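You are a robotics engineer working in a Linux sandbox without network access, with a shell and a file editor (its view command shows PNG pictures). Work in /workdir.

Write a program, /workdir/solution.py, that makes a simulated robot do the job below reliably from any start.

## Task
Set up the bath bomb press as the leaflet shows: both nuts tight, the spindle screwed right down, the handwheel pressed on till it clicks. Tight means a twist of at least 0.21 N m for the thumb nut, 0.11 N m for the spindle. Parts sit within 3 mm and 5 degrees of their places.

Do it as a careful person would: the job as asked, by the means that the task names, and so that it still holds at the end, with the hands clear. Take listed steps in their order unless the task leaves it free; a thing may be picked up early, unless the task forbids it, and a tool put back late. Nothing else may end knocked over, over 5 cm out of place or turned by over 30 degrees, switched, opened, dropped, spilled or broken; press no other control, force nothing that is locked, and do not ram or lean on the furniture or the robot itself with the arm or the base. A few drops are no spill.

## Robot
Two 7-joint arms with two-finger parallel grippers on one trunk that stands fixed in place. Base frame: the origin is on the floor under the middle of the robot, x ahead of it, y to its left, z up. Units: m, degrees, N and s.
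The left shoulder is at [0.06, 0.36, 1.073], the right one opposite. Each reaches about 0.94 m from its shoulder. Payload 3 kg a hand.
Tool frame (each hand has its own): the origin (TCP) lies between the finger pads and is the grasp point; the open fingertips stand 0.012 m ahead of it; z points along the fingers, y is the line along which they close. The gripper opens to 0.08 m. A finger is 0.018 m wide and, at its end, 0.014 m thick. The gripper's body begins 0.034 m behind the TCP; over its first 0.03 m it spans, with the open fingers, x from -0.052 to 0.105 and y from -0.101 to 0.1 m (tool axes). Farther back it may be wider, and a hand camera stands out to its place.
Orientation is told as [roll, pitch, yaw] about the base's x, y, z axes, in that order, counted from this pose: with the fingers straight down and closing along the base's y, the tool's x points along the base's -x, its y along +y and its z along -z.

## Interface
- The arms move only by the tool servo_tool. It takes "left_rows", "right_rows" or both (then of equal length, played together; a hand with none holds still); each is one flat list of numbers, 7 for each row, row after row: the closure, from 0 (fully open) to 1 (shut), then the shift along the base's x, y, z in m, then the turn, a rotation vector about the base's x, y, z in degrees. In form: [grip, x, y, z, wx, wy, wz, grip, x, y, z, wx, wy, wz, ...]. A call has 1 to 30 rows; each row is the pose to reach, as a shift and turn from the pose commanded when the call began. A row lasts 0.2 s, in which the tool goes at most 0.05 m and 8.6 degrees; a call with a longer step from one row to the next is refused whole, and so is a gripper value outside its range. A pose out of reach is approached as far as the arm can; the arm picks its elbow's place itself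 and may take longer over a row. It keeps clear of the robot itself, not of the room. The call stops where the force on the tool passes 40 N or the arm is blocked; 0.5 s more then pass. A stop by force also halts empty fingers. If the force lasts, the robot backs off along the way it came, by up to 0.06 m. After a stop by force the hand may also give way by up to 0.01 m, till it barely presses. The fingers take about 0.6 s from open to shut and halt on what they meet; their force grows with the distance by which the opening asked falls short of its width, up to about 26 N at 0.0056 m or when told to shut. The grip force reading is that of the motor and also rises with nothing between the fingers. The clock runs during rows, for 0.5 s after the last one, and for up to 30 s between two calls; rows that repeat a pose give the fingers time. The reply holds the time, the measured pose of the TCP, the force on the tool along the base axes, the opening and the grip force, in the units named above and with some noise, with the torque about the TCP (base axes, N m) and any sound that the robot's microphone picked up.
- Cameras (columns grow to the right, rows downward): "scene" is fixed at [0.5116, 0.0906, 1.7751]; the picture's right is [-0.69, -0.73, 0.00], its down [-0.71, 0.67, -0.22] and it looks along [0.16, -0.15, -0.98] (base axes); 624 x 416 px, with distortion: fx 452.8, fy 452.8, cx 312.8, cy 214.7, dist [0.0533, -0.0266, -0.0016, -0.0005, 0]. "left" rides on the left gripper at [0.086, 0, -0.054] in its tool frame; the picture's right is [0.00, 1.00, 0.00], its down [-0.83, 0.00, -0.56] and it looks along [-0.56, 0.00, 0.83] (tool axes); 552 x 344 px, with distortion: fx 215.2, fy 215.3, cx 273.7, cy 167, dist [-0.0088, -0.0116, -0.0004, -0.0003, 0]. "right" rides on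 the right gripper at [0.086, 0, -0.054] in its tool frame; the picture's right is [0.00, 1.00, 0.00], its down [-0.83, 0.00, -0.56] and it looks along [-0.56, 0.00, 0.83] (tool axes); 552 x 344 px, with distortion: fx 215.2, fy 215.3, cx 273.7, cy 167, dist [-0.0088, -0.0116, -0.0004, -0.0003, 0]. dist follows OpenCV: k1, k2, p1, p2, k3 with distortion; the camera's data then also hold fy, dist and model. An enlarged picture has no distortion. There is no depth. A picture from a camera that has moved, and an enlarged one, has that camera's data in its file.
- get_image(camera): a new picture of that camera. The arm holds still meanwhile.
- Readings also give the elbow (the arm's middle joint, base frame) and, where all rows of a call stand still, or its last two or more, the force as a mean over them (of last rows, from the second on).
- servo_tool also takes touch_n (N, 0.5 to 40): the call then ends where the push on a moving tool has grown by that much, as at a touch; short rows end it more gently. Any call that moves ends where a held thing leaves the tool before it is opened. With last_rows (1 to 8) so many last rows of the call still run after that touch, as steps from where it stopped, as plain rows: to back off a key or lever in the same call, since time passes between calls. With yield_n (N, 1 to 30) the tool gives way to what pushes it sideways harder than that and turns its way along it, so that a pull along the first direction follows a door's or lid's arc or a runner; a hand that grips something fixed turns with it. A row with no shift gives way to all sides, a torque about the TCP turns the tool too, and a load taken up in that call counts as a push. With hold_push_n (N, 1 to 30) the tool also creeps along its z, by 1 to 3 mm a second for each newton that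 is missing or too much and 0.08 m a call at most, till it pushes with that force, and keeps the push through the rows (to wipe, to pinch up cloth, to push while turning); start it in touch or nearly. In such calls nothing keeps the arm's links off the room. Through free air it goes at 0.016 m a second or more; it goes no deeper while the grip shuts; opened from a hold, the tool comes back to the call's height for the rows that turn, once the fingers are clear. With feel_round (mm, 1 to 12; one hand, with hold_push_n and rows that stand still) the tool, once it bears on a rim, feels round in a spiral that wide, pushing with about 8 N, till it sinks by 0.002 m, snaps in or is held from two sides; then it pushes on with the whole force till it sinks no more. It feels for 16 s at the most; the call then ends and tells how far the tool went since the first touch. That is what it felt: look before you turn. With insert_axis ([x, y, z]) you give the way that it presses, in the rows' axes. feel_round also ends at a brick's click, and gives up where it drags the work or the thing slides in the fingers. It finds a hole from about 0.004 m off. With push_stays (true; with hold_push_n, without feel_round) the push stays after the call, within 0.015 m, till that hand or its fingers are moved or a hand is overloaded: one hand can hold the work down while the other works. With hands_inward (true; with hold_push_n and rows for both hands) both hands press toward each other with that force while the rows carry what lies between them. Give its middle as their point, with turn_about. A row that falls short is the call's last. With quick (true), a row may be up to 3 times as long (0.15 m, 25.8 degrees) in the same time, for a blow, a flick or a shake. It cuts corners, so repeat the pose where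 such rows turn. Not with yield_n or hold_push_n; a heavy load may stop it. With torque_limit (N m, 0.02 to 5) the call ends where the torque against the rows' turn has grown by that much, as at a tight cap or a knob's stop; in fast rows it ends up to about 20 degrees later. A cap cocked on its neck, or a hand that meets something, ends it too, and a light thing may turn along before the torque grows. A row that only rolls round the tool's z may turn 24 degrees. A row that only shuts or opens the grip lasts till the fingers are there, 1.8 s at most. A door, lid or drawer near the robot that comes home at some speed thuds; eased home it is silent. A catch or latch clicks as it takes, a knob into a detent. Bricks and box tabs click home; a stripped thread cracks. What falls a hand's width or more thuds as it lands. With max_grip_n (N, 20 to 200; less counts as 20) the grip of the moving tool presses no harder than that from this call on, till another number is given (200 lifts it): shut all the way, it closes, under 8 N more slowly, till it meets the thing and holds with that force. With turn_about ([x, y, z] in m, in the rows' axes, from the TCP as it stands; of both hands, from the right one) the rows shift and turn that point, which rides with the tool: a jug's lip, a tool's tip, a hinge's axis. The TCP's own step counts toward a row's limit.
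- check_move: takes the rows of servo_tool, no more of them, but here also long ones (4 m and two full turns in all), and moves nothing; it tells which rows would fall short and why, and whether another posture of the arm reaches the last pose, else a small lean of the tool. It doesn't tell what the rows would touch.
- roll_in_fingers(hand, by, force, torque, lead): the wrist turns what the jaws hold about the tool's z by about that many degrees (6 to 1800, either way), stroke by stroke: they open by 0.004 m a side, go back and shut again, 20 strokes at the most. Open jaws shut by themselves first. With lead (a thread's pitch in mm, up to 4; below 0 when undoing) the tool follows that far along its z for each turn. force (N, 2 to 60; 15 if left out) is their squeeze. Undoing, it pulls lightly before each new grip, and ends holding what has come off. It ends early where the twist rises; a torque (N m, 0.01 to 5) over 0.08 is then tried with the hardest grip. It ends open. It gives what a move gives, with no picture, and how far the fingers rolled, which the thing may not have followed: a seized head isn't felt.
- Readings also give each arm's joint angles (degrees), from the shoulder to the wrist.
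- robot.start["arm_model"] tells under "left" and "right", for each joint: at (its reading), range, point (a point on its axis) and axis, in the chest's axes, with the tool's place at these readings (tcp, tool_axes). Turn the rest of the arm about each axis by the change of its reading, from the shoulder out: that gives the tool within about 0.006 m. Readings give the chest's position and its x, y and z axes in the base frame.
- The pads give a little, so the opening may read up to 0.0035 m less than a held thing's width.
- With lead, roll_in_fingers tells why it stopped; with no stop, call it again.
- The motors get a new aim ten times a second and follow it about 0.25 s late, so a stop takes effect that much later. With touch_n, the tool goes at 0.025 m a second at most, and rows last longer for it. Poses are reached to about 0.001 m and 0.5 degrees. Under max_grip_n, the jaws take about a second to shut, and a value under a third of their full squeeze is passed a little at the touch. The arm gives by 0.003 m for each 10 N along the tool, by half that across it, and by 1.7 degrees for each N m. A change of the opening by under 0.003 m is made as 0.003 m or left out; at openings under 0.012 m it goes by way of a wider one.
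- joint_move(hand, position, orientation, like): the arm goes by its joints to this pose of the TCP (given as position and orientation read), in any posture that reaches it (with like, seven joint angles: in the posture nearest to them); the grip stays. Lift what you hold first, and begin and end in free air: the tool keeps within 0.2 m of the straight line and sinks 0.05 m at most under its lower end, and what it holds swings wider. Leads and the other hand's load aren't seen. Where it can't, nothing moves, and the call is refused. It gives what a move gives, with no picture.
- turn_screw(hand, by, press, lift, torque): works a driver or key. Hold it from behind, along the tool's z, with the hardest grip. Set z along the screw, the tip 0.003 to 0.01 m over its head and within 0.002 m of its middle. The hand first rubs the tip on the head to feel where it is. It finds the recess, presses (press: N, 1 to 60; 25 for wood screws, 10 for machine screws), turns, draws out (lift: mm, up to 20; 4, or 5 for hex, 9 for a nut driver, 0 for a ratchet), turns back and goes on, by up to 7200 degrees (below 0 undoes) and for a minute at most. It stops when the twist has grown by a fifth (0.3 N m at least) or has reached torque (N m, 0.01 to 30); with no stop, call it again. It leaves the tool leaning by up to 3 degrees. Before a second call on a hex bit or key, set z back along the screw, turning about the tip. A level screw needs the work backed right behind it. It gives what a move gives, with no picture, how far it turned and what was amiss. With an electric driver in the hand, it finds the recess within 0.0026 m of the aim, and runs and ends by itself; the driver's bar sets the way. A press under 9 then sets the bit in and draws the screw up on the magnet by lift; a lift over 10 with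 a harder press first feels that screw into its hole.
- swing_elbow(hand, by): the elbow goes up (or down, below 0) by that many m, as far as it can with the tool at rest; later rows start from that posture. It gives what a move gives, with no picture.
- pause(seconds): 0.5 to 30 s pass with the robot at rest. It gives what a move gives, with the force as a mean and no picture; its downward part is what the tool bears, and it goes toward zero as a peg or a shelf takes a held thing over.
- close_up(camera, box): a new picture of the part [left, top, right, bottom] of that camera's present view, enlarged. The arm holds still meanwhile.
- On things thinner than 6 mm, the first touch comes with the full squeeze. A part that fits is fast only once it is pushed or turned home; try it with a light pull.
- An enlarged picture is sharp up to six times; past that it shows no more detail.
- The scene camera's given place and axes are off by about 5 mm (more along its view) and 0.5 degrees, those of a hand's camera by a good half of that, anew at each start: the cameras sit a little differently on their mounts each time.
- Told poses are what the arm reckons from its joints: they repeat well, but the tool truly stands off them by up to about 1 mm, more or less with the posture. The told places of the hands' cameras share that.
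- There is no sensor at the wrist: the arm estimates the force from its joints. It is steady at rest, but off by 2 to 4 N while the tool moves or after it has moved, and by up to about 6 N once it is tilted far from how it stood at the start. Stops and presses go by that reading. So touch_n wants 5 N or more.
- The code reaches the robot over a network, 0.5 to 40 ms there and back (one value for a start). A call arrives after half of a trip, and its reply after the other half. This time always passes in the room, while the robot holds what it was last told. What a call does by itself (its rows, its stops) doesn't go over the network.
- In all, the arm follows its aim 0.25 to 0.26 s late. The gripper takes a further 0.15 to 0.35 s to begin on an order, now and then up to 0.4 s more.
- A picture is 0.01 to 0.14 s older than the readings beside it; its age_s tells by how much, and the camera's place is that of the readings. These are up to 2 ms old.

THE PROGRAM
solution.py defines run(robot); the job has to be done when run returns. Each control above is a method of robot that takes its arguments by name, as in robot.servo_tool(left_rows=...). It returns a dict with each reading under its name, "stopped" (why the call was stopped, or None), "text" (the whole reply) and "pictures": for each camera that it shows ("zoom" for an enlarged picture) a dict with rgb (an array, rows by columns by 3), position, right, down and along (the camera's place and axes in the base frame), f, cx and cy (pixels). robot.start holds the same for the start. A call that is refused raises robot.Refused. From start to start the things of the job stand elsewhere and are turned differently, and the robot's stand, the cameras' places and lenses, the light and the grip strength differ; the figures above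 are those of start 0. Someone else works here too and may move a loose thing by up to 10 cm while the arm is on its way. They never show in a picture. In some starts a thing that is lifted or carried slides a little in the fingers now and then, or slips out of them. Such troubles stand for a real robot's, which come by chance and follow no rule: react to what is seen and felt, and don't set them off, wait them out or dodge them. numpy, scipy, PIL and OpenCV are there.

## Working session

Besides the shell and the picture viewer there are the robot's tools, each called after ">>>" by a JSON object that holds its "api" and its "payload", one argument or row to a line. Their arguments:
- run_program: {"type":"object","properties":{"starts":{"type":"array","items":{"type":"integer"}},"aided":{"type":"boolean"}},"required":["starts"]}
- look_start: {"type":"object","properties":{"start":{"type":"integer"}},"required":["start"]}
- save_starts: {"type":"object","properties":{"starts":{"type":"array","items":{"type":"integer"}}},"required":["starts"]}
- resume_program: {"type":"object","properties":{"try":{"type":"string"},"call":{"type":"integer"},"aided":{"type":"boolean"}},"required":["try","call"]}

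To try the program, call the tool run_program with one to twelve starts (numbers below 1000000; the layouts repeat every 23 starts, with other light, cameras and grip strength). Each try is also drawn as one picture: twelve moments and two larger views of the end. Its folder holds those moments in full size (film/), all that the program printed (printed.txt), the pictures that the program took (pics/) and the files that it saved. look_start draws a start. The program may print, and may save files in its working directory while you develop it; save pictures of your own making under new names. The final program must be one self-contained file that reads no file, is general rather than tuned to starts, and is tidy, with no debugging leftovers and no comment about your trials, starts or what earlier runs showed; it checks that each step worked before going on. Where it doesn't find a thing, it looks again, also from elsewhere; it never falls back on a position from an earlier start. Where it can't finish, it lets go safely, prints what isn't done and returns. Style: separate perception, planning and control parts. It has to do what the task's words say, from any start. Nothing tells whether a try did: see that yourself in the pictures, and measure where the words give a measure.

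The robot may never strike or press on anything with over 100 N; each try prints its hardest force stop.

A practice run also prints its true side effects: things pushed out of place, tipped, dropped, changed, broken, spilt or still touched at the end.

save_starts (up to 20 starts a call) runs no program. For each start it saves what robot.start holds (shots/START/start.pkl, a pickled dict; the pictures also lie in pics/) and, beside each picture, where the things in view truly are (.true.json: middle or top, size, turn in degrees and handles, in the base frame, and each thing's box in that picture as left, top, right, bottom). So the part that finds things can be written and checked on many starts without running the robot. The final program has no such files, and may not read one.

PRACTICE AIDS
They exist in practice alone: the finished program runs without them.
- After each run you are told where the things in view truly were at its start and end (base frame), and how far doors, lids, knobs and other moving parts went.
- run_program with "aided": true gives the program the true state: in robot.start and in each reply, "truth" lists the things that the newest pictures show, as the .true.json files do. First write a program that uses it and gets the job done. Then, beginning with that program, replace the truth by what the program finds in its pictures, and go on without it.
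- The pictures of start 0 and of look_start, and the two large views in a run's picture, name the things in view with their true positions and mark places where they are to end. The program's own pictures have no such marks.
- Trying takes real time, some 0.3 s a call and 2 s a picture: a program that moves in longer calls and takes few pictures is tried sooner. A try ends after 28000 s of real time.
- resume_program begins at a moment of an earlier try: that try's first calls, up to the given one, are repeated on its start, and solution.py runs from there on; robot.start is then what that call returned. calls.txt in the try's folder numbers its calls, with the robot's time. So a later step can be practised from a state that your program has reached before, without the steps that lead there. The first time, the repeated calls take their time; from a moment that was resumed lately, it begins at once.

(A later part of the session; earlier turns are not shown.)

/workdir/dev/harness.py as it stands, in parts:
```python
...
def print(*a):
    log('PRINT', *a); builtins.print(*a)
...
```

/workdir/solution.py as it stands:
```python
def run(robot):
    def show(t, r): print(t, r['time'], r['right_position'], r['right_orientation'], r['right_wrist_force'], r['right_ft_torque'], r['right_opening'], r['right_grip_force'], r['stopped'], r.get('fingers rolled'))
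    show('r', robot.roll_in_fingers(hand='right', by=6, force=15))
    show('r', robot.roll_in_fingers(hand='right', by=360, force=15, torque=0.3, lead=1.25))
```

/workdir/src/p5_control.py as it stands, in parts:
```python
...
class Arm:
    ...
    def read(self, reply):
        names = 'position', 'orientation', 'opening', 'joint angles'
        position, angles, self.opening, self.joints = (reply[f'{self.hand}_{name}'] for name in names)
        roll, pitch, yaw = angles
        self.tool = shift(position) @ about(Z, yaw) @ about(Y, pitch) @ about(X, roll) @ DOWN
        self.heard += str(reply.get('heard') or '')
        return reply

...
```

```bash
cd /workdir && cat src/p4_planning.py
```

```text
# ======================================================================================
# Planning
# ======================================================================================

SIDES = {'left': 1, 'right': -1}
SHOULDERS = {hand: np.array([0.06, 0.36 * side, 1.073]) for hand, side in SIDES.items()}
UPPER_ARM, FOREARM, WRIST_OFFSET, HAND_LENGTH, ARM_RADIUS = 0.3266, 0.3928, 0.088, 0.207, 0.06
FOREARM_CRANK = np.radians(12.1)
DOWN = np.diag([-1.0, 1, -1, 1])
CAMERA_PLACE = np.array([0.086, 0, -0.054])
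FULL_OPENING = 0.08
APPROACH = 0.04
OVER_PARTS, OVER_POSTS = TABLE + 0.11, TABLE + 0.25
RING_PINCH, RING_HOVER, RING_OPENING = np.array([0, 0.028, 0.027]), 0.012, 0.02
FINGER_POINTS = np.vstack([solid.skin(4 * MM)[0] for solid in FINGER.solids])
PALM_POINTS = np.vstack([solid.skin(8 * MM)[0] for solid in PALM.solids])

# Where a thing may be pinched: the height on its axis and its width there (mm), and a cost.
# skew: how the jaws lie to the axis; twist: by how much they turn the thing as they shut.
Pinch = namedtuple('Pinch', 'height width cost skew twist along', defaults=(0, 0, 0, 0))
PINCHES = {
    CUP: [Pinch(22, 51)],
    SLEEVE: [Pinch(46, 59)],
    PLUNGER: [Pinch(60, 22), Pinch(20, 51, 0.5)],
    CROSSBAR: [Pinch(11, 30), Pinch(11, 30, 1, along=-25), Pinch(11, 30, 1, along=25)],
    NUT: [Pinch(13.5, 29.2), Pinch(2, 29.2, 1.5), Pinch(7.5, 15, 2, skew=90)],
    SPINDLE: [Pinch(44, 27.6), Pinch(25, 11, 0.3), Pinch(16, 11, 0.6), Pinch(7, 11, 1.2), Pinch(32, 64, 1, skew=90),
              *(pinch for side in (-1, 1) for pinch in (
                  Pinch(44, 31.5, 1, skew=22 * side), Pinch(32, 64.5, 2.5, skew=76 * side),
                  Pinch(18, 11, 1.2, twist=20 * side), Pinch(7, 11, 1.6, twist=14 * side),
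                  Pinch(7, 11, 2, twist=28 * side), Pinch(8, 11, 3, twist=42 * side)))],
    WHEEL: [Pinch(21, 53.6), Pinch(15, 53.6, 1.5), Pinch(12.7, 25.3, 2, skew=90)],
    HOLDER: [Pinch(42, 27)],
}
PAD_WIDTH, FINGER_GAPS = 18, ((5, 0), (2.5, 1.2))
EXTRA_MOVE_COST, LAST_SLACK = 2.0, 2.6
EDGE_ROOM, POST_BERTH, HEIGHT_STEP = 0.16, 0.055, 0.03

Posture = namedtuple('Posture', 'reach swivel bend roll spine')
Grasps = namedtuple('Grasps', 'grips openings costs holds widths', defaults=(None, None))
Move = namedtuple('Move', 'cost hand pick twist width opening target final')


def upright(point, yaw):
    """The tool pointing straight down."""
    return shift(point) @ about(Z, yaw) @ DOWN


def nearer_hand(point):
    return min(SIDES, key=lambda hand: length(point - SHOULDERS[hand]))


def posture(hand, tools):
    """The arm with its elbow up: shoulder to wrist, the last three joints, and points inside it."""
    ahead = axis_of(tools)
    joint = origin(tools) - HAND_LENGTH * ahead
    forearm = joint - SHOULDERS[hand]
    usual = unit(np.cross(ahead, np.cross(Z, forearm)))
    for _ in range(6):
        out = forearm - dot(forearm, ahead)[..., None] * ahead
        # A wrist that is nearly straight doesn't swivel round, but bends backward.
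        out = unit(out + 4 * np.maximum(0, 0.3 - length(out))[..., None] * usual)
        wrist = joint - WRIST_OFFSET * out
        reach, along = length(wrist - SHOULDERS[hand]), unit(wrist - SHOULDERS[hand])
        up = unit(Z - along * along[..., 2:])
        dip = np.arccos(np.clip((FOREARM ** 2 + reach ** 2 - UPPER_ARM ** 2) / (2 * FOREARM * reach), -1, 1))[..., None]
        forearm = np.cos(dip + FOREARM_CRANK) * along - np.sin(dip + FOREARM_CRANK) * up
    front = -axis_of(tools, 0)
    roll = -SIDES[hand] * np.degrees(np.arctan2(dot(np.cross(out, front), ahead), dot(out, front)))
    bulge = wrist - 0.07 * SIDES[hand] * np.cross(out, ahead)
    elbow = wrist - FOREARM * (np.cos(dip) * along - np.sin(dip) * up) + 0.04 * SIDES[hand] * np.cross(up, along)
    spine = np.stack([joint, bulge, bulge - 0.1 * forearm, *(wrist - s * forearm for s in (0, 0.1, 0.2)), elbow], -2)
    return Posture(reach, angle_between(out, usual), angle_between(forearm, ahead), (roll + 225) % 360 - 225, spine)


def reachable(arm, slack=0.0):
    steady = (arm.bend > 24 - 6 * slack) & (arm.swivel < 145) | (arm.swivel < 30 * slack)
    return (steady & (arm.reach > 0.35 - 0.03 * slack) & (arm.reach < 0.70 + 0.019 * min(slack, 1))
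            & (np.abs(arm.roll + 45) < 148 + 12 * slack))


def finger_points(opening):
    return np.vstack([to_world(finger.pose, FINGER_POINTS) for finger in fingers(np.eye(4), opening)])


def nearest(points, things, cap):
    """For each set of points, its distance from the nearest of the things, up to a cap."""
    flat = points.reshape(-1, 3)
    columns = np.ascontiguousarray(flat.T)
    least, most = columns.min(1), columns.max(1)
    distances = np.full(len(flat), float(cap))
    for thing in things:
        for solid in thing.shape.solids:
            corners = to_world(thing.pose, solid.corners)
            low, high = corners.min(0) - cap, corners.max(0) + cap
            if (low < most).all() and (high > least).all():
                close = np.flatnonzero(((columns > low[:, None]) & (columns < high[:, None])).all(0))
                distances[close] = np.minimum(distances[close], solid.distance(to_local(thing.pose, flat[close])))
    return distances.reshape(points.shape[:-1]).min(-1)


def room(hand, tools, opening, things, cap, held=None):
    """How far the hand stays from the ground, and how far from everything else."""
    boards = [thing for thing in things if thing.shape is BOARD]
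    rest = [thing for thing in things if thing.shape is not BOARD]
    tips = finger_points(opening)
    if held is not None:
        tips = np.vstack([tips, to_world(held.pose, held.shape.skin)])
    ground, beside = [], []
    for batch in np.array_split(tools, len(tools) // 40 + 1):
        parts = ((to_world(batch, tips), 0), (to_world(batch, PALM_POINTS), 3 * MM),
                 (posture(hand, batch).spine, ARM_RADIUS + 0.01))
        ground.append(np.min([np.minimum(points[..., 2].min(-1) - TABLE, nearest(points, boards, cap + margin)) - margin
                              for points, margin in parts], 0))
        beside.append(np.min([nearest(points, rest, cap + margin) - margin for points, margin in parts], 0))
    return np.concatenate(ground), np.concatenate(beside)


def blend(hand, start, end, shares):
    """Poses on the way between two others, with the wrist rolling within its range."""
    shares = np.asarray(shares)[:, None]
    ahead = unit(axis_of(start) + shares * (axis_of(end) - axis_of(start)))
    tools = turn(swing(axis_of(start), ahead)) @ start
    tools[:, :3, 3] = origin(start) + shares * (origin(end) - origin(start))
    first, last = posture(hand, np.array([start, end])).roll
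    return tools @ about(Z, SIDES[hand] * (posture(hand, tools).roll - first - shares[:, 0] * (last - first)))


def leg(hand, start, end, step, degrees=7):
    """Poses from just after the start to the end, at most a step apart."""
    count = max(1, int(np.ceil(length(origin(end) - origin(start)) / step)))
    while True:
        tools = blend(hand, start, end, np.arange(count + 1) / count)
        if count > 200 or max(length(turn_between(a, b)) for a, b in zip(tools, tools[1:])) <= degrees:
            return tools[1:]
        count += 1 + count // 5


def at_height(pose, height):
    return shift(np.maximum(0, height - origin(pose)[..., 2:]) * Z) @ pose


def parking(hand):
    return upright(np.array([0.42, 0.36 * SIDES[hand], 1.13]), 0)


def arm_things(hand, tool, opening):
    """A hand and its forearm, as things that are in the way."""
    links = [Thing(LINK, shift(point)) for point in posture(hand, tool).spine]
    return [*fingers(tool, opening), Thing(PALM, tool), *links]


def swerves(hand, start, end, held, things):
    """Poses by way of which a carried part passes beside a post, and not over it."""
    first, last = (to_world(tool, held.centre) * (1, 1, 0) for tool in (start, end))
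    along = unit(last - first)
    across = np.cross(Z, along) * np.sign(-along[1] or 1)
    for stand in (thing for thing in things if thing.shape is STAND):
        for post in to_world(stand.pose, np.outer(POSTS, MM * X)) - first:
            if 0.04 < post @ along < length(last - first) - 0.04 and abs(post @ across) < 0.8 * POST_BERTH:
                beside = blend(hand, start, end, [post @ along / length(last - first)])[0]
                return [shift((post @ across + side * POST_BERTH) * across) @ beside
                        for side in ((1, -1) if post @ across < 0.02 else (-1, 1))]
    return []


def lowered(tools, floor, clear):
    """A level path whose earlier part is sunk toward a floor, as far as it stays clear."""
    sunk, sinking = np.zeros(len(tools)), np.arange(len(tools) - 1)
    for depth in np.arange(HEIGHT_STEP, origin(tools[0])[2] - floor + MM, HEIGHT_STEP):
        if len(sinking):
            sinking = sinking[clear(shift(-depth * Z) @ tools[sinking])]
            sunk[sinking] = depth
    sunk = np.minimum.accumulate(np.minimum(sunk, np.roll(sunk, -1)))
    for k in reversed(range(len(sunk) - 1)):
        sunk[k] = min(sunk[k], sunk[k + 1] + HEIGHT_STEP)
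    return shift(-np.outer(sunk, Z)) @ tools


def route(hand, start, end, opening, things, held=None, slack=1.0):
    """The corners of a clear path that goes up, across and down, and keeps a load low; None if there is none."""
    def clear(tools):
        gaps = np.min(room(hand, tools, opening, things, 0.02, held), 0)
        return reachable(posture(hand, tools), slack) & (gaps > 0.018)

    middle = (origin(start) + origin(end)) / 2 - SHOULDERS[hand]
    detours = [[], [upright(SHOULDERS[hand] * (1, 1, 0) + 0.6 * toward(heading(middle)), heading(middle))]]
    lowest = min(origin(start)[2], origin(end)[2])
    if held is not None:
        detours = [[pose] for pose in swerves(hand, start, end, held, things)] + detours
    elif length((origin(end) - origin(start))[:2]) > 0.03:
        lowest = max(lowest, OVER_PARTS)
    for detour in detours:
        for height in np.arange(lowest, 1.16, HEIGHT_STEP):
            corners = [at_height(pose, height) for pose in (start, *detour, end)]
            tools = np.concatenate([leg(hand, a, b, 0.02) for a, b in zip(corners, corners[1:])])
            if reachable(posture(hand, tools), slack).all() and clear(tools).all():
                if held is not None:
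                    tools = lowered(tools, origin(start)[2], clear)
                    corners = [at_height(start, origin(tools[0])[2]), *tools]
                return [*corners, end]
    return route(hand, start, end, opening, things, held, LAST_SLACK) if slack < LAST_SLACK else None


def side_view(hand, point, things):
    """A tool pose near its parking place from which the idle hand sees a point from the side; or None."""
    away, yaw = grid((0.40, 0.45, 0.50), heading(point - origin(parking(hand))) + np.array([0, -12, 12])).T
    eyes = point - away[:, None] * unit(toward(yaw) - 0.36 * Z)
    tools = shift(eyes) @ about(Z, yaw) @ about(Y, -25) @ DOWN @ shift(-CAMERA_PLACE)
    usable = reachable(posture(hand, tools)) & (np.min(room(hand, tools, FULL_OPENING, things, 0.06), 0) > 0.055)
    return next(iter(tools[usable]), None)


def viewpoints(hand, thing, things, distance, start, count):
    """Tool poses from which the camera sees the thing well, from different sides."""
    yaw, lean, slant, away = grid(np.arange(0, 360, 15), (0, 20), (25, 38), distance * np.array([1, 1.3, 1.7, 2.2])).T
    sights = np.sin(np.radians(lean + slant))[:, None] * toward(yaw) - np.cos(np.radians(lean + slant))[:, None] * Z
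    eyes = thing.centre - away[:, None] * sights
    tools = shift(eyes) @ about(Z, yaw) @ about(Y, -lean) @ DOWN @ shift(-CAMERA_PLACE)
    arm = posture(hand, tools)
    usable = reachable(arm) & (origin(tools)[:, 2] > OVER_PARTS - 5 * MM)
    usable[usable] = np.min(room(hand, tools[usable], FULL_OPENING, things, 0.025), 0) > 0.022
    points = to_world(thing.pose, thing.shape.skin[::max(1, len(thing.shape.skin) // 40)])
    others = [other for other in things if other is not thing and other.shape is not BOARD]
    scores = np.full(len(tools), -np.inf)
    for k in np.flatnonzero(usable):
        hidden = [np.zeros(len(points)), *(other.hides(points, eyes[k]) for other in others)]
        scores[k] = -2 * np.any(hidden, 0).mean()
    scores -= 0.6 * away / distance + 0.01 * lean + 0.003 * np.abs(arm.roll - posture(hand, start).roll) - 0.004 * slant
    chosen = []
    while len(chosen) < count and np.isfinite(scores.max()):
        best = scores.argmax()
        chosen.append(tools[best])
        scores -= 2 * np.maximum(0, 1 - angle_between(sights, sights[best]) / 55)
    chosen.sort(key=lambda tool: posture(hand, tool).roll)
    return min(chosen, chosen[::-1], key=lambda tools: sum(length(turn_between(start, tool)) for tool in tools[:1]))


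def spins(shape):
    """The turns about its axis after which a shape is held and fitted just the same."""
    return about(Z, np.arange(0, 360, {CROSSBAR: 180, SPINDLE: 5}.get(shape, 7.5)))


@functools.cache
def grasps(shape):
    """The kinds of grasp on a shape, as tool poses in its frame: grips before the jaws shut, and holds after."""
    kinds = []
    for height, width, cost, skew, twist, along in PINCHES[shape]:
        pinch = shift(MM * np.array([along, 0, height])) @ about(X, [skew + twist, skew])
        span = (width + PAD_WIDTH * abs(np.sin(np.radians(twist)))) / np.cos(np.radians(twist))
        shut, apart = finger_points((span + 2) * MM), finger_points((span + 8) * MM)
        way_in = np.vstack([apart - back * Z for back in np.arange(0, APPROACH, 0.012)] + [PALM_POINTS + 3 * MM * Z])
        for pitch, back in grid(np.arange(-172.5, 181, 7.5), (0, 3, 6, 9)):
            if (skew or twist) and abs(abs(pitch) - 90) > 45:
                continue
            grip, hold = pinch @ about(Y, pitch) @ DOWN @ shift(-back * MM * Z)
            gripping, coming = (shape.distance(to_world(grip, points)).min() for points in (shut, way_in))
            if gripping > -0.5 * MM and coming > 2 * MM:
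                kinds += [(grip, (span + 2 * gap) * MM, cost + (back / 11) ** 3 + risk, hold, width * MM)
                          for gap, risk in FINGER_GAPS]
    return Grasps(*map(np.array, zip(*kinds)))


class Site:
    """The cost of each grasp and spin for one hand on a thing at one pose.

    Costs start out hopeful, and the costly test for room is made only on request.
    """

    def __init__(self, hand, shape, pose, things, kinds):
        self.hand, self.things, self.openings = hand, things, kinds.openings
        self.tools = (pose @ spins(shape)) @ kinds.grips[:, None]
        lean, cant = angle_between(axis_of(self.tools), -Z), np.abs(angle_between(axis_of(self.tools, 1), Z) - 90)
        self.costs = (lean / 45) ** 2 + (cant / 25) ** 2 + kinds.costs[:, None] / 2
        sane = (lean < 62) & (cant < 30)
        arm = posture(hand, self.tools[sane])
        strain = 0.3 * np.maximum(0, (arm.reach - 0.66) / 0.04) ** 2 + 0.15 * ((arm.roll + 20) / 120) ** 2
        strain += 1.5 * ~reachable(arm) + 150 * np.maximum(0, arm.reach - 0.709)
        self.costs[sane] += np.where(reachable(arm, slack=0.85), strain, np.inf)
        self.costs[sane] += 2 * ~reachable(posture(hand, at_height(self.tools[sane], OVER_POSTS)), slack=1)
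        self.costs[~sane] = np.inf
        self.tested = ~np.isfinite(self.costs)

    def test(self, kinds):
        """Tests the best spins of these kinds; tells whether the first kind's was settled before."""
        best = self.costs[kinds].argmin(1)
        settled = self.tested[kinds[0], best[0]]
        fresh = ~self.tested[kinds, best]
        for opening in np.unique(self.openings[kinds[fresh]]):
            chosen = tuple(np.array([kinds, best])[:, fresh & (self.openings[kinds] == opening)])
            self.tested[chosen] = True
            for back in (0, APPROACH / 2, APPROACH):
                tools = self.tools[chosen] @ shift(-back * Z)
                ground, beside = room(self.hand, tools, opening, self.things, 0.012)
                tightness = 2 * (1 - beside / 0.012) ** 2 + 0.5 * np.maximum(0, 1 - ground / 0.004)
                self.costs[chosen] += np.where(np.minimum(ground, beside) > 1.5 * MM, 0 if back else tightness, np.inf)
                chosen = tuple(np.array(chosen)[:, np.isfinite(self.costs[chosen])])
                if not len(chosen[0]):
                    break
        return settled

    def tool(self, kind):
        return self.tools[kind, self.costs[kind].argmin()]


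def cheapest(sites, limit=12):
    """The cost and kind of the best grasp that works at all of these sites."""
    while True:
        totals = sum(site.costs.min(1) for site in sites)
        kinds = np.argsort(totals)[:24]
        kinds = kinds[totals[kinds] < limit]
        if not len(kinds):
            return np.inf, None
        if all([site.test(kinds) for site in sites]):
            return totals[kinds[0]], kinds[0]


def squared_up(thing):
    """The thing's pose; if it is round, spun so that its y axis lies level."""
    axis = axis_of(thing.pose)
    if thing.shape is CROSSBAR:
        return thing.pose
    return shift(origin(thing.pose)) @ about(Z, heading(axis)) @ about(Y, angle_between(axis, Z))


def resting_spots(part, scene):
    """Places to put a part down: in the open on a board, back from the table's edge, the nearest first."""
    boards = scene.loose(BOARD)
    offsets = grid(np.arange(-0.07, 0.071, 0.01), np.arange(-0.07, 0.071, 0.01), [0.01])
    spots = np.vstack([np.zeros((0, 3)), *(to_world(board.pose, offsets) for board in boards)])
    free = nearest(spots[:, None] + 0.01 * Z, [thing for thing in scene.others(part) if thing not in boards], 0.1)
    spots, free = spots[free > part.shape.radius + 0.01], free[free > part.shape.radius + 0.01]
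    if not len(spots):
        return []
    merits = free - 2 * np.maximum(0, EDGE_ROOM - to_local(scene.edge.pose, spots)[:, 0])
    far = [np.interp(length((spots - shoulder)[:, :2]), (0.68, 0.8, 1.3), (0, 0.12, 3))
           for shoulder in SHOULDERS.values()]
    chosen = {np.argmax(merits - distance) for distance in (*far, np.maximum(*far), 0.7 * length(spots - part.centre))}
    return sorted(spots[list(chosen)], key=lambda spot: length(spot - part.centre))


def resting_poses(part, scene, tilt=None):
    """Poses at which a part may be put down to take it afresh: upright or on its side, unless a tilt is given."""
    shape, spots = part.shape, resting_spots(part, scene)
    ways = about(Z, np.arange(0, 360, 45)) @ about(Y, {NUT: 102, WHEEL: 97}.get(shape, 90) if tilt is None else tilt)
    if shape is CROSSBAR:
        ways = about(Z, np.arange(0, 180, 45))
    elif tilt is None and shape is not SPINDLE:
        ways = np.array([np.eye(4), *ways])
    return [shift(spot) @ pose for pose in grounded(shape, ways) for spot in spots]


def plan_move(part, goal, scene):
    """The next move that brings a part toward its goal, directly or by way of rests, or else into the open; or None."""
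    kinds, others = grasps(part.shape), scene.others(part)

    def sites(pose, grips=kinds.holds):
        askew = np.abs(axis_of(grips, 1)[:, 2]) > 0.1
        usable = Grasps(grips, kinds.openings, np.where(askew & (pose is goal), np.inf, kinds.costs))
        return {hand: Site(hand, part.shape, pose, others, usable) for hand in SIDES}

    def link(first, second, limit):
        options = [(*cheapest([first[hand], second[hand]], limit), hand) for hand in SIDES]
        return min(options, key=lambda option: option[0])

    def first_move(ends, target, limit):
        cost, kind, hand = link(picks, ends, limit)
        if kind is None:
            return None
        pick, twist = picks[hand].tool(kind), relative(kinds.holds[kind], kinds.grips[kind])
        return Move(cost, hand, pick, twist, kinds.widths[kind], kinds.openings[kind], target, target is goal)

    picks = sites(squared_up(part), kinds.grips)
    if all(cheapest([site])[1] is None for site in picks.values()):
        return None
    best, move, stops = 18, None, []
    for target in (goal, *resting_poses(part, scene)):
        standing = axis_of(target)[2] > 0.9
        toll = 0
        if target is not goal:
            way, turned = length(origin(target) - origin(part.pose)), angle_between(axis_of(target), axis_of(part.pose))
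            toll = EXTRA_MOVE_COST * (1 if standing or part.shape is SPINDLE else 2) + 4 * way + turned / 200
        if stops and best < toll + 1:
            continue
        ends = sites(target)
        onward = min((toll + rest + link(ends, stop, best - toll - rest)[0] for stop, rest in stops), default=0)
        if standing and len(stops) < 3 and np.isfinite(onward):
            stops.append((ends, onward))
        if better := first_move(ends, target, best - onward):
            best, move = better.cost + onward, better
    if move is None:
        tilt = 90 * round(angle_between(axis_of(part.pose), Z) / 90)
        targets = (target for target in resting_poses(part, scene, tilt) if length(origin(target) - part.centre) > 0.05)
        move = next(filter(None, (first_move(sites(target), target, 12) for target in targets)), None)
    return move


def plan_placing(hand, held, opening, target, things):
    """The tool pose that brings a held part to its target, as it now sits in the fingers; or None."""
    kinds = Grasps(np.linalg.inv(held.pose)[None], np.array([opening]), np.zeros(1))
    site = Site(hand, held.shape, target, things, kinds)
    return None if cheapest([site])[1] is None else site.tool(0)


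def sidestep(hand, shape, guide):
    """Where to pause beside a guide that the held part would hide from straight above."""
    across = axis_of(guide.pose, 1)
    return (shape is CROSSBAR) * 0.04 * across * np.sign(across @ (SHOULDERS[hand] - guide.centre))


def can_slide(thing, slide, things, edge, inset):
    """Whether a board or the stand slides this far without touching anything or nearing the table's edge."""
    plate = to_world(thing.pose, thing.shape.solids[0].skin(0.012)[0])
    plate = plate[plate[:, 2] < TABLE + 2 * MM] + 6 * MM * Z
    needed = min(8 * MM, nearest(plate, things, 0.01) - MM)
    return (to_local(edge.pose, plate + slide)[:, 0].min() >= min(inset, to_local(edge.pose, plate)[:, 0].min())
            and nearest(plate + slide, things, 0.01) > needed
            and nearest(plate + np.outer(spaced(0, 1, 0.05), slide)[:, None], things, 0.01).min() > needed)


def stand_slide(stand, things, edge, hand):
    """The least slide that lets this hand work straight down on both posts, and either hand fill the ring.

    As far as may be, it also keeps the posts out of the arm's way to a spindle that lies far off.
    """
    slides = grid(np.arange(-0.2, 0.021, 0.005), np.arange(-0.2, 0.201, 0.005), [0])
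    ring = origin(stand.pose) + slides
    posts = ring[:, None] + np.outer(POSTS, MM * axis_of(stand.pose, 0)) - SHOULDERS[hand]
    excess = np.maximum(length(posts[..., :2]).max(1) - 0.765,
                        np.max([length((ring - shoulder)[:, :2]) for shoulder in SHOULDERS.values()], 0) - 0.78)
    costs = length(slides) + 10 * np.maximum(excess, 0)
    for lane in (thing.centre - SHOULDERS[hand] for thing in things if thing.shape is SPINDLE):
        if length(lane[:2]) > 0.83:
            costs += 3 * np.maximum(0, 0.18 - np.abs(posts @ toward(heading(lane) + 90)).min(1))
    others = [thing for thing in things if thing is not stand]
    return next((slide for slide in slides[costs.argsort()] if can_slide(stand, slide, others, edge, 0.012)), 0 * X)


def board_slide(board, things, edge):
    """The longest slide toward the robot that the board has room for."""
    others = [thing for thing in things if thing.shape in (BOARD, STAND) and thing is not board]
    slides = grid(np.arange(-0.08, 0, 0.005), (0, -0.01, 0.01, -0.02, 0.02, -0.03, 0.03), [0])
    return next((slide for slide in slides if can_slide(board, slide, others, edge, -0.03)), np.zeros(3))


def plan_drag(handle, slide, things, moving):
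    """The hand, tool pose and opening that drag a board by its holder, or the stand by its ring's wall; or None."""
    if handle.shape is STAND:
        side, cant, pitch = grid((-1, 1), (0, -4, 4), (0, -4, 4, -8, 8)).T
        pinches = shift(np.outer(side, RING_PINCH * Y) + (RING_PINCH + RING_HOVER) * Z)
        grips = pinches @ about(X, cant) @ about(Y, pitch) @ DOWN
        kinds, obstacles = Grasps(grips, np.full(len(grips), RING_OPENING), (cant ** 2 + pitch ** 2) / 32), things
    else:
        kinds, obstacles = grasps(HOLDER), [thing for thing in things if thing is not handle]
    hand = nearer_hand(origin(handle.pose))
    site = Site(hand, handle.shape, handle.pose, obstacles, kinds)
    site.costs += 1 - np.abs(axis_of(site.tools, 1) @ unit(slide))
    while (kind := cheapest([site])[1]) is not None:
        way = shift(np.outer(np.linspace(0.1, 1, 10), slide)) @ site.tool(kind)
        beside = room(hand, way, kinds.openings[kind], [thing for thing in things if thing not in moving], 0.01)[1]
        if reachable(posture(hand, way), slack=0.75).all() and beside.min() > 3 * MM:
            return hand, site.tool(kind), kinds.openings[kind]
        site.costs[kind, site.costs[kind].argmin()] = np.inf
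    return None


def plan_overhead(point, opening, things, hands):
    """The first of these hands that reaches a point straight from above, with its tool pose; or None."""
    for hand in hands:
        tools = upright(point, heading(point - SHOULDERS[hand]) + SIDES[hand] * np.array([-30, 0, -60, 30, -90, 60]))
        for tool in tools[reachable(posture(hand, tools), slack=0.75)]:
            if np.min(room(hand, tool[None], opening, things, 0.01)) > 2 * MM:
                return hand, tool
    return None


def aligned(part, goal):
    """The goal, spun as near as may be to how the part is turned now."""
    if part.shape is CROSSBAR:
        return min(goal @ spins(CROSSBAR), key=lambda pose: length(turn_between(part.pose, pose)))
    pose = turn(swing(axis_of(part.pose), axis_of(goal))) @ part.pose
    return shift(origin(goal) - origin(pose)) @ pose


def misfit(part, goal):
    """How far a part is from its goal: sideways, upward, and in angle."""
    offset = origin(part.pose) - origin(goal)
    return length(offset[:2]), offset[2], length(turn_between(part.pose, aligned(part, goal)))
```

```bash
cd /workdir && ./build final && (python -m pyflakes solution.py 2>&1 | head) ; awk 'length>120{print FILENAME": "FNR}' solution.py; python - <<'E'
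import ast,re
s=open('/workdir/solution.py').read()
t=ast.parse(s)
names=set()
for n in ast.walk(t):
    if isinstance(n,(ast.FunctionDef,ast.ClassDef)): names.add(n.name)
for n in t.body:
    if isinstance(n,ast.Assign):
        for x in ast.walk(n.targets[0]):
            if isinstance(x,ast.Name): names.add(x.id)
print([n for n in names if len(re.findall(r'\b'+n+r'\b',s))<2])
E
cp solution.py versions/final2.py; ./build; nproc; df -h /workdir | tail -1
```

```text
python3.13: No module named pyflakes
[]
2
/dev/vda        252G  6.1G   76G   8% /
```

>>> {"api": "run_program", "payload": {
  "starts": [46,49,51,52,55,56,57,58,59,60,61,70],
  "aided": false
}}

```text
start 46: the program ran to its end; ended at 1344 s after 476 calls; force stops 0; side effects: none; picture: runs/054_start46/film.png
truly, at the start (base frame, m): press stand middle [0.711, -0.065, 0.822], turned -177.0 degrees; pink mold cup middle [0.589, 0.139, 0.756], turned -39.0 degrees; mold sleeve middle [0.761, 0.291, 0.779], turned -10.0 degrees; purple plunger middle [0.795, 0.118, 0.787], turned 138.0 degrees; crossbar middle [0.758, -0.325, 0.768], turned -90.0 degrees; thumb nut middle [0.675, -0.245, 0.757], turned 42.0 degrees; thumb nut middle [0.705, -0.322, 0.757], turned -19.0 degrees; spindle middle [0.869, -0.299, 0.764], turned 73.0 degrees; black handwheel middle [0.826, -0.43, 0.763], turned -16.0 degrees; parts board middle [0.733, 0.211, 0.745], turned -85.0 degrees; parts board middle [0.758, -0.325, 0.765], turned -90.0 degrees
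truly, at the end (base frame, m): press stand middle [0.698, -0.074, 0.822], turned -177.0 degrees; pink mold cup middle [0.699, -0.074, 0.77], turned -56.0 degrees; mold sleeve middle [0.699, -0.074, 0.789], turned -24.0 degrees; purple plunger middle [0.699, -0.075, 0.823], turned 128.0 degrees; crossbar middle [0.698, -0.074, 0.883], turned -177.0 degrees; thumb nut middle [0.77, -0.07, 0.894], turned 30.0 degrees; thumb nut middle [0.626, -0.077, 0.894], turned -1.0 degrees; spindle middle [0.698, -0.074, 0.892], turned -37.0 degrees; black handwheel middle [0.698, -0.074, 0.926], turned 17.0 degrees
The press is set up.

start 49: the program ran to its end; ended at 1659 s after 664 calls; force stops 0; side effects: none; picture: runs/054_start49/film.png
truly, at the start (base frame, m): press stand middle [0.794, -0.083, 0.822], turned -97.0 degrees; pink mold cup middle [0.668, 0.08, 0.756], turned -132.0 degrees; mold sleeve middle [0.76, 0.216, 0.779], turned 150.0 degrees; purple plunger middle [0.881, 0.125, 0.787], turned -90.0 degrees; crossbar middle [0.802, -0.394, 0.768], turned -100.0 degrees; thumb nut middle [0.712, -0.308, 0.757], turned -120.0 degrees; thumb nut middle [0.688, -0.393, 0.757], turned -33.0 degrees; spindle middle [0.942, -0.38, 0.755], turned 39.0 degrees; black handwheel middle [0.852, -0.492, 0.763], turned -57.0 degrees; parts board middle [0.816, 0.175, 0.745], turned -90.0 degrees
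truly, at the end (base frame, m): press stand middle [0.718, -0.067, 0.822], turned -96.0 degrees; pink mold cup middle [0.719, -0.068, 0.77], turned -152.0 degrees; mold sleeve middle [0.719, -0.067, 0.789], turned 129.0 degrees; purple plunger middle [0.72, -0.067, 0.823], turned 172.0 degrees; crossbar middle [0.718, -0.067, 0.883], turned -96.0 degrees; thumb nut middle [0.725, 0.004, 0.894], turned -144.0 degrees; thumb nut middle [0.711, -0.139, 0.894], turned 1.0 degrees; spindle middle [0.718, -0.067, 0.892], turned 161.0 degrees; black handwheel middle [0.718, -0.067, 0.926], turned -30.0 degrees
Trouble: the crossbar slipped out of the fingers.
Trouble: the thumb nut slipped out of the fingers.
Trouble: the thumb nut has been moved.
Trouble: the handwheel slipped out of the fingers.
The press is set up.

start 51: the program ran to its end; ended at 1407 s after 531 calls; force stops 1, the hardest at 40 N; side effects: none; picture: runs/054_start51/film.png
truly, at the start (base frame, m): press stand middle [0.751, 0.046, 0.822], turned -109.0 degrees; pink mold cup middle [0.622, 0.234, 0.762], turned 12.0 degrees; mold sleeve middle [0.77, 0.468, 0.774], turned -158.0 degrees; purple plunger middle [0.802, 0.132, 0.766], turned 163.0 degrees; crossbar middle [0.753, -0.216, 0.768], turned -86.0 degrees; thumb nut middle [0.629, -0.153, 0.757], turned 0.0 degrees; thumb nut middle [0.69, -0.266, 0.757], turned -19.0 degrees; spindle middle [0.805, -0.222, 0.764], turned 21.0 degrees; black handwheel middle [0.849, -0.294, 0.763], turned 55.0 degrees; parts board middle [0.758, 0.325, 0.745], turned -90.0 degrees; parts board middle [0.753, -0.216, 0.765], turned -86.0 degrees
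truly, at the end (base frame, m): press stand middle [0.658, 0.024, 0.822], turned -110.0 degrees; pink mold cup middle [0.659, 0.024, 0.77], turned 26.0 degrees; mold sleeve middle [0.659, 0.025, 0.789], turned -154.0 degrees; purple plunger middle [0.66, 0.025, 0.823], turned -73.0 degrees; crossbar middle [0.658, 0.024, 0.883], turned -111.0 degrees; thumb nut middle [0.683, 0.092, 0.894], turned 13.0 degrees; thumb nut middle [0.633, -0.043, 0.894], turned -11.0 degrees; spindle middle [0.658, 0.024, 0.892], turned 10.0 degrees; black handwheel middle [0.658, 0.024, 0.926], turned 91.0 degrees
The press is set up.

start 52: the program ran to its end; ended at 1302 s after 490 calls; force stops 0; side effects: none; picture: runs/054_start52/film.png
truly, at the start (base frame, m): press stand middle [0.755, -0.008, 0.822], turned -116.0 degrees; pink mold cup middle [0.619, 0.223, 0.761], turned 17.0 degrees; mold sleeve middle [0.725, 0.377, 0.779], turned -120.0 degrees; purple plunger middle [0.815, 0.174, 0.787], turned -139.0 degrees; crossbar middle [0.758, -0.283, 0.768], turned -95.0 degrees; thumb nut middle [0.669, -0.218, 0.757], turned 71.0 degrees; thumb nut middle [0.695, -0.303, 0.757], turned 72.0 degrees; spindle middle [0.852, -0.275, 0.764], turned -23.0 degrees; black handwheel middle [0.851, -0.4, 0.763], turned 108.0 degrees; parts board middle [0.762, 0.284, 0.745], turned -88.0 degrees; parts board middle [0.758, -0.283, 0.765], turned -95.0 degrees
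truly, at the end (base frame, m): press stand middle [0.688, -0.028, 0.822], turned -114.0 degrees; pink mold cup middle [0.688, -0.029, 0.77], turned 41.0 degrees; mold sleeve middle [0.688, -0.028, 0.789], turned -178.0 degrees; purple plunger middle [0.688, -0.028, 0.823], turned 174.0 degrees; crossbar middle [0.687, -0.028, 0.883], turned -114.0 degrees; thumb nut middle [0.717, 0.038, 0.894], turned 68.0 degrees; thumb nut middle [0.658, -0.094, 0.894], turned 112.0 degrees; spindle middle [0.687, -0.028, 0.892], turned -55.0 degrees; black handwheel middle [0.687, -0.028, 0.926], turned 155.0 degrees
The press is set up.

start 55: the program ran to its end; ended at 1249 s after 470 calls; force stops 0; side effects: none; picture: runs/054_start55/film.png
truly, at the start (base frame, m): press stand middle [0.719, -0.001, 0.822], turned -64.0 degrees; pink mold cup middle [0.643, 0.24, 0.766], turned 81.0 degrees; mold sleeve middle [0.688, 0.426, 0.769], turned -8.0 degrees; purple plunger middle [0.872, 0.156, 0.782], turned -22.0 degrees; crossbar middle [0.76, -0.279, 0.768], turned -94.0 degrees; thumb nut middle [0.71, -0.189, 0.757], turned 46.0 degrees; thumb nut middle [0.704, -0.268, 0.757], turned -84.0 degrees; spindle middle [0.812, -0.228, 0.764], turned -117.0 degrees; black handwheel middle [0.837, -0.339, 0.763], turned -94.0 degrees; parts board middle [0.76, -0.279, 0.765], turned -94.0 degrees; parts board middle [0.755, 0.276, 0.745], turned -87.0 degrees; teal washcloth middle [0.955, -0.48, 0.763], its own corners [[0.95, -0.489, 0.743], [1.063, -0.502, 0.745], [1.004, -0.533, 0.776], [0.826, -0.507, 0.743]], 26% lying open
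truly, at the end (base frame, m): press stand middle [0.719, -0.001, 0.822], turned -63.0 degrees; pink mold cup middle [0.718, -0.001, 0.77], turned 86.0 degrees; mold sleeve middle [0.718, 0.0, 0.789], turned -23.0 degrees; purple plunger middle [0.718, 0.0, 0.823], turned 59.0 degrees; crossbar middle [0.719, 0.0, 0.883], turned -63.0 degrees; thumb nut middle [0.687, 0.064, 0.894], turned 74.0 degrees; thumb nut middle [0.751, -0.065, 0.894], turned -35.0 degrees; spindle middle [0.719, 0.0, 0.892], turned -38.0 degrees; black handwheel middle [0.719, 0.0, 0.926], turned -56.0 degrees
The press is set up.

start 56: the program ran to its end; ended at 1378 s after 533 calls; force stops 0; side effects: none; picture: runs/054_start56/film.png
truly, at the start (base frame, m): press stand middle [0.789, -0.104, 0.822], turned 92.0 degrees; pink mold cup middle [0.784, 0.125, 0.766], turned 125.0 degrees; mold sleeve middle [0.774, 0.327, 0.775], turned 57.0 degrees; purple plunger middle [0.866, 0.11, 0.787], turned 67.0 degrees; crossbar middle [0.808, -0.375, 0.768], turned -90.0 degrees; thumb nut middle [0.741, -0.398, 0.757], turned -110.0 degrees; thumb nut middle [0.654, -0.42, 0.747], turned 11.0 degrees; spindle middle [0.86, -0.352, 0.764], turned 2.0 degrees; black handwheel middle [0.906, -0.428, 0.763], turned 31.0 degrees; parts board middle [0.802, 0.187, 0.745], turned -98.0 degrees; parts board middle [0.808, -0.375, 0.765], turned -90.0 degrees
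truly, at the end (base frame, m): press stand middle [0.719, -0.068, 0.822], turned 95.0 degrees; pink mold cup middle [0.72, -0.068, 0.77], turned 100.0 degrees; mold sleeve middle [0.719, -0.068, 0.789], turned -72.0 degrees; purple plunger middle [0.72, -0.068, 0.823], turned 30.0 degrees; crossbar middle [0.72, -0.068, 0.883], turned -85.0 degrees; thumb nut middle [0.725, -0.139, 0.894], turned -89.0 degrees; thumb nut middle [0.714, 0.004, 0.894], turned 12.0 degrees; spindle middle [0.72, -0.068, 0.892], turned 161.0 degrees; black handwheel middle [0.72, -0.068, 0.926], turned 50.0 degrees
Trouble: the handwheel slipped out of the fingers.
The press is set up.

start 57: the program ran to its end; ended at 1441 s after 575 calls; force stops 0; side effects: none; picture: runs/054_start57/film.png
truly, at the start (base frame, m): press stand middle [0.746, -0.008, 0.822], turned -52.0 degrees; pink mold cup middle [0.741, 0.219, 0.766], turned -40.0 degrees; mold sleeve middle [0.852, 0.393, 0.779], turned 79.0 degrees; purple plunger middle [0.896, 0.167, 0.782], turned -59.0 degrees; crossbar middle [0.758, -0.275, 0.768], turned -90.0 degrees; thumb nut middle [0.625, -0.199, 0.749], turned -28.0 degrees; thumb nut middle [0.608, -0.308, 0.747], turned 91.0 degrees; spindle middle [0.885, -0.245, 0.755], turned -50.0 degrees; black handwheel middle [0.827, -0.367, 0.763], turned 145.0 degrees; parts board middle [0.783, 0.283, 0.745], turned -93.0 degrees; parts board middle [0.758, -0.275, 0.765], turned -90.0 degrees
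truly, at the end (base frame, m): press stand middle [0.725, -0.012, 0.822], turned -52.0 degrees; pink mold cup middle [0.726, -0.011, 0.77], turned -26.0 degrees; mold sleeve middle [0.726, -0.011, 0.789], turned -1.0 degrees; purple plunger middle [0.726, -0.01, 0.823], turned -13.0 degrees; crossbar middle [0.726, -0.012, 0.883], turned -52.0 degrees; thumb nut middle [0.77, -0.068, 0.894], turned 98.0 degrees; thumb nut middle [0.681, 0.045, 0.894], turned -166.0 degrees; spindle middle [0.726, -0.012, 0.892], turned -91.0 degrees; black handwheel middle [0.726, -0.012, 0.926], turned 166.0 degrees
Trouble: the handwheel slipped out of the fingers.
Trouble: the handwheel has been moved.
The press is set up.

start 58: the program ran to its end; ended at 1747 s after 763 calls; force stops 0; side effects: none; picture: runs/054_start58/film.png
truly, at the start (base frame, m): press stand middle [0.745, 0.036, 0.822], turned -151.0 degrees; pink mold cup middle [0.666, 0.246, 0.766], turned -156.0 degrees; mold sleeve middle [0.786, 0.344, 0.779], turned -2.0 degrees; purple plunger middle [0.818, 0.242, 0.787], turned -78.0 degrees; crossbar middle [0.761, -0.229, 0.768], turned -89.0 degrees; thumb nut middle [0.697, -0.153, 0.757], turned -29.0 degrees; thumb nut middle [0.612, -0.257, 0.747], turned -113.0 degrees; spindle middle [0.9, -0.141, 0.754], turned 35.0 degrees; black handwheel middle [0.839, -0.341, 0.763], turned 79.0 degrees; parts board middle [0.763, 0.318, 0.745], turned -100.0 degrees; parts board middle [0.761, -0.229, 0.765], turned -89.0 degrees
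truly, at the end (base frame, m): press stand middle [0.672, -0.014, 0.822], turned -149.0 degrees; pink mold cup middle [0.672, -0.014, 0.77], turned -140.0 degrees; mold sleeve middle [0.672, -0.014, 0.789], turned 6.0 degrees; purple plunger middle [0.672, -0.014, 0.823], turned -59.0 degrees; crossbar middle [0.672, -0.013, 0.883], turned -149.0 degrees; thumb nut middle [0.734, 0.023, 0.894], turned -27.0 degrees; thumb nut middle [0.611, -0.051, 0.894], turned -51.0 degrees; spindle middle [0.672, -0.013, 0.892], turned 119.0 degrees; black handwheel middle [0.672, -0.013, 0.926], turned 106.0 degrees
Trouble: the thumb nut slipped out of the fingers.
Trouble: the thumb nut has been moved.
Trouble: the spindle slipped out of the fingers.
Trouble: the handwheel slipped out of the fingers.
The press is set up.

start 59: the program ran to its end; ended at 1302 s after 479 calls; force stops 0; side effects: none; picture: runs/054_start59/film.png
truly, at the start (base frame, m): press stand middle [0.709, -0.013, 0.822], turned 140.0 degrees; pink mold cup middle [0.643, 0.194, 0.766], turned 127.0 degrees; mold sleeve middle [0.707, 0.317, 0.779], turned -91.0 degrees; purple plunger middle [0.809, 0.234, 0.787], turned -90.0 degrees; crossbar middle [0.758, -0.275, 0.768], turned -90.0 degrees; thumb nut middle [0.67, -0.197, 0.757], turned 64.0 degrees; thumb nut middle [0.616, -0.281, 0.747], turned -4.0 degrees; spindle middle [0.91, -0.252, 0.753], turned -94.0 degrees; black handwheel middle [0.835, -0.347, 0.763], turned -110.0 degrees; parts board middle [0.758, -0.275, 0.765], turned -90.0 degrees; parts board middle [0.744, 0.284, 0.745], turned -90.0 degrees
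truly, at the end (base frame, m): press stand middle [0.709, -0.013, 0.822], turned 140.0 degrees; pink mold cup middle [0.709, -0.013, 0.77], turned 106.0 degrees; mold sleeve middle [0.71, -0.013, 0.789], turned -144.0 degrees; purple plunger middle [0.709, -0.013, 0.823], turned -136.0 degrees; crossbar middle [0.709, -0.013, 0.883], turned 140.0 degrees; thumb nut middle [0.764, -0.06, 0.894], turned 51.0 degrees; thumb nut middle [0.654, 0.033, 0.894], turned 23.0 degrees; spindle middle [0.709, -0.013, 0.892], turned -151.0 degrees; black handwheel middle [0.709, -0.013, 0.926], turned -77.0 degrees
The press is set up.

start 60: the program ran to its end; ended at 1391 s after 555 calls; force stops 0; side effects: none; picture: runs/054_start60/film.png
truly, at the start (base frame, m): press stand middle [0.699, 0.002, 0.822], turned -123.0 degrees; pink mold cup middle [0.616, 0.27, 0.762], turned -100.0 degrees; mold sleeve middle [0.755, 0.394, 0.779], turned -49.0 degrees; purple plunger middle [0.812, 0.2, 0.787], turned -103.0 degrees; crossbar middle [0.758, -0.275, 0.768], turned -90.0 degrees; thumb nut middle [0.677, -0.197, 0.757], turned -64.0 degrees; thumb nut middle [0.702, -0.294, 0.757], turned 139.0 degrees; spindle middle [0.873, -0.237, 0.764], turned 94.0 degrees; black handwheel middle [0.866, -0.357, 0.763], turned 26.0 degrees; parts board middle [0.762, 0.296, 0.745], turned -99.0 degrees; parts board middle [0.758, -0.275, 0.765], turned -90.0 degrees
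truly, at the end (base frame, m): press stand middle [0.671, -0.007, 0.822], turned -122.0 degrees; pink mold cup middle [0.672, -0.007, 0.77], turned -172.0 degrees; mold sleeve middle [0.672, -0.007, 0.789], turned -108.0 degrees; purple plunger middle [0.672, -0.007, 0.823], turned -153.0 degrees; crossbar middle [0.671, -0.007, 0.883], turned -122.0 degrees; thumb nut middle [0.633, -0.068, 0.894], turned -81.0 degrees; thumb nut middle [0.709, 0.054, 0.894], turned 163.0 degrees; spindle middle [0.671, -0.007, 0.892], turned -66.0 degrees; black handwheel middle [0.671, -0.007, 0.926], turned 65.0 degrees
Trouble: the thumb nut slipped out of the fingers.
Trouble: the thumb nut slipped out of the fingers.
The press is set up.

start 61: the program ran to its end; ended at 1396 s after 541 calls; force stops 0; side effects: none; picture: runs/054_start61/film.png
truly, at the start (base frame, m): press stand middle [0.718, 0.043, 0.822], turned -166.0 degrees; pink mold cup middle [0.611, 0.253, 0.762], turned -42.0 degrees; mold sleeve middle [0.696, 0.374, 0.779], turned -15.0 degrees; purple plunger middle [0.797, 0.216, 0.787], turned 178.0 degrees; crossbar middle [0.758, -0.275, 0.768], turned -90.0 degrees; thumb nut middle [0.696, -0.195, 0.757], turned 42.0 degrees; thumb nut middle [0.652, -0.286, 0.757], turned 144.0 degrees; spindle middle [0.855, -0.27, 0.764], turned -117.0 degrees; black handwheel middle [0.838, -0.33, 0.763], turned -90.0 degrees; parts board middle [0.758, -0.275, 0.765], turned -90.0 degrees; parts board middle [0.741, 0.317, 0.745], turned -86.0 degrees
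truly, at the end (base frame, m): press stand middle [0.679, -0.024, 0.822], turned -169.0 degrees; pink mold cup middle [0.679, -0.024, 0.77], turned -2.0 degrees; mold sleeve middle [0.679, -0.024, 0.789], turned -25.0 degrees; purple plunger middle [0.68, -0.024, 0.823], turned 171.0 degrees; crossbar middle [0.679, -0.024, 0.883], turned -169.0 degrees; thumb nut middle [0.75, -0.01, 0.894], turned 73.0 degrees; thumb nut middle [0.608, -0.038, 0.894], turned 157.0 degrees; spindle middle [0.679, -0.024, 0.892], turned -172.0 degrees; black handwheel middle [0.679, -0.024, 0.926], turned -56.0 degrees
Trouble: the cup slipped out of the fingers.
The press is set up.

start 70: the program ran to its end; ended at 1347 s after 573 calls; force stops 0; side effects: none; picture: runs/054_start70/film.png
truly, at the start (base frame, m): press stand middle [0.74, 0.152, 0.822], turned -2.0 degrees; pink mold cup middle [0.596, 0.292, 0.756], turned 67.0 degrees; mold sleeve middle [0.699, 0.504, 0.776], turned 82.0 degrees; purple plunger middle [0.854, 0.264, 0.787], turned -35.0 degrees; crossbar middle [0.758, -0.175, 0.768], turned -90.0 degrees; thumb nut middle [0.606, -0.154, 0.747], turned 4.0 degrees; thumb nut middle [0.611, -0.201, 0.747], turned 168.0 degrees; spindle middle [0.87, -0.092, 0.764], turned 14.0 degrees; black handwheel middle [0.838, -0.23, 0.763], turned -90.0 degrees; parts board middle [0.758, -0.175, 0.765], turned -90.0 degrees; parts board middle [0.758, 0.375, 0.745], turned -90.0 degrees
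truly, at the end (base frame, m): press stand middle [0.659, 0.005, 0.822], turned -6.0 degrees; pink mold cup middle [0.66, 0.005, 0.77], turned 61.0 degrees; mold sleeve middle [0.66, 0.005, 0.789], turned -48.0 degrees; purple plunger middle [0.661, 0.005, 0.823], turned -74.0 degrees; crossbar middle [0.659, 0.005, 0.883], turned 174.0 degrees; thumb nut middle [0.587, 0.013, 0.894], turned -15.0 degrees; thumb nut middle [0.73, -0.003, 0.894], turned -170.0 degrees; spindle middle [0.659, 0.005, 0.892], turned -25.0 degrees; black handwheel middle [0.659, 0.005, 0.926], turned -58.0 degrees; door middle [0.05, -0.572, 0.999], turned to 0.0 degrees (shut 0.0, open 100.0)
truly, parts that move: door turns from 0 (shut) to 100 (open) degrees: 0 at the start, 0 to 0 on the way, 0 at the end
The press is set up.
```

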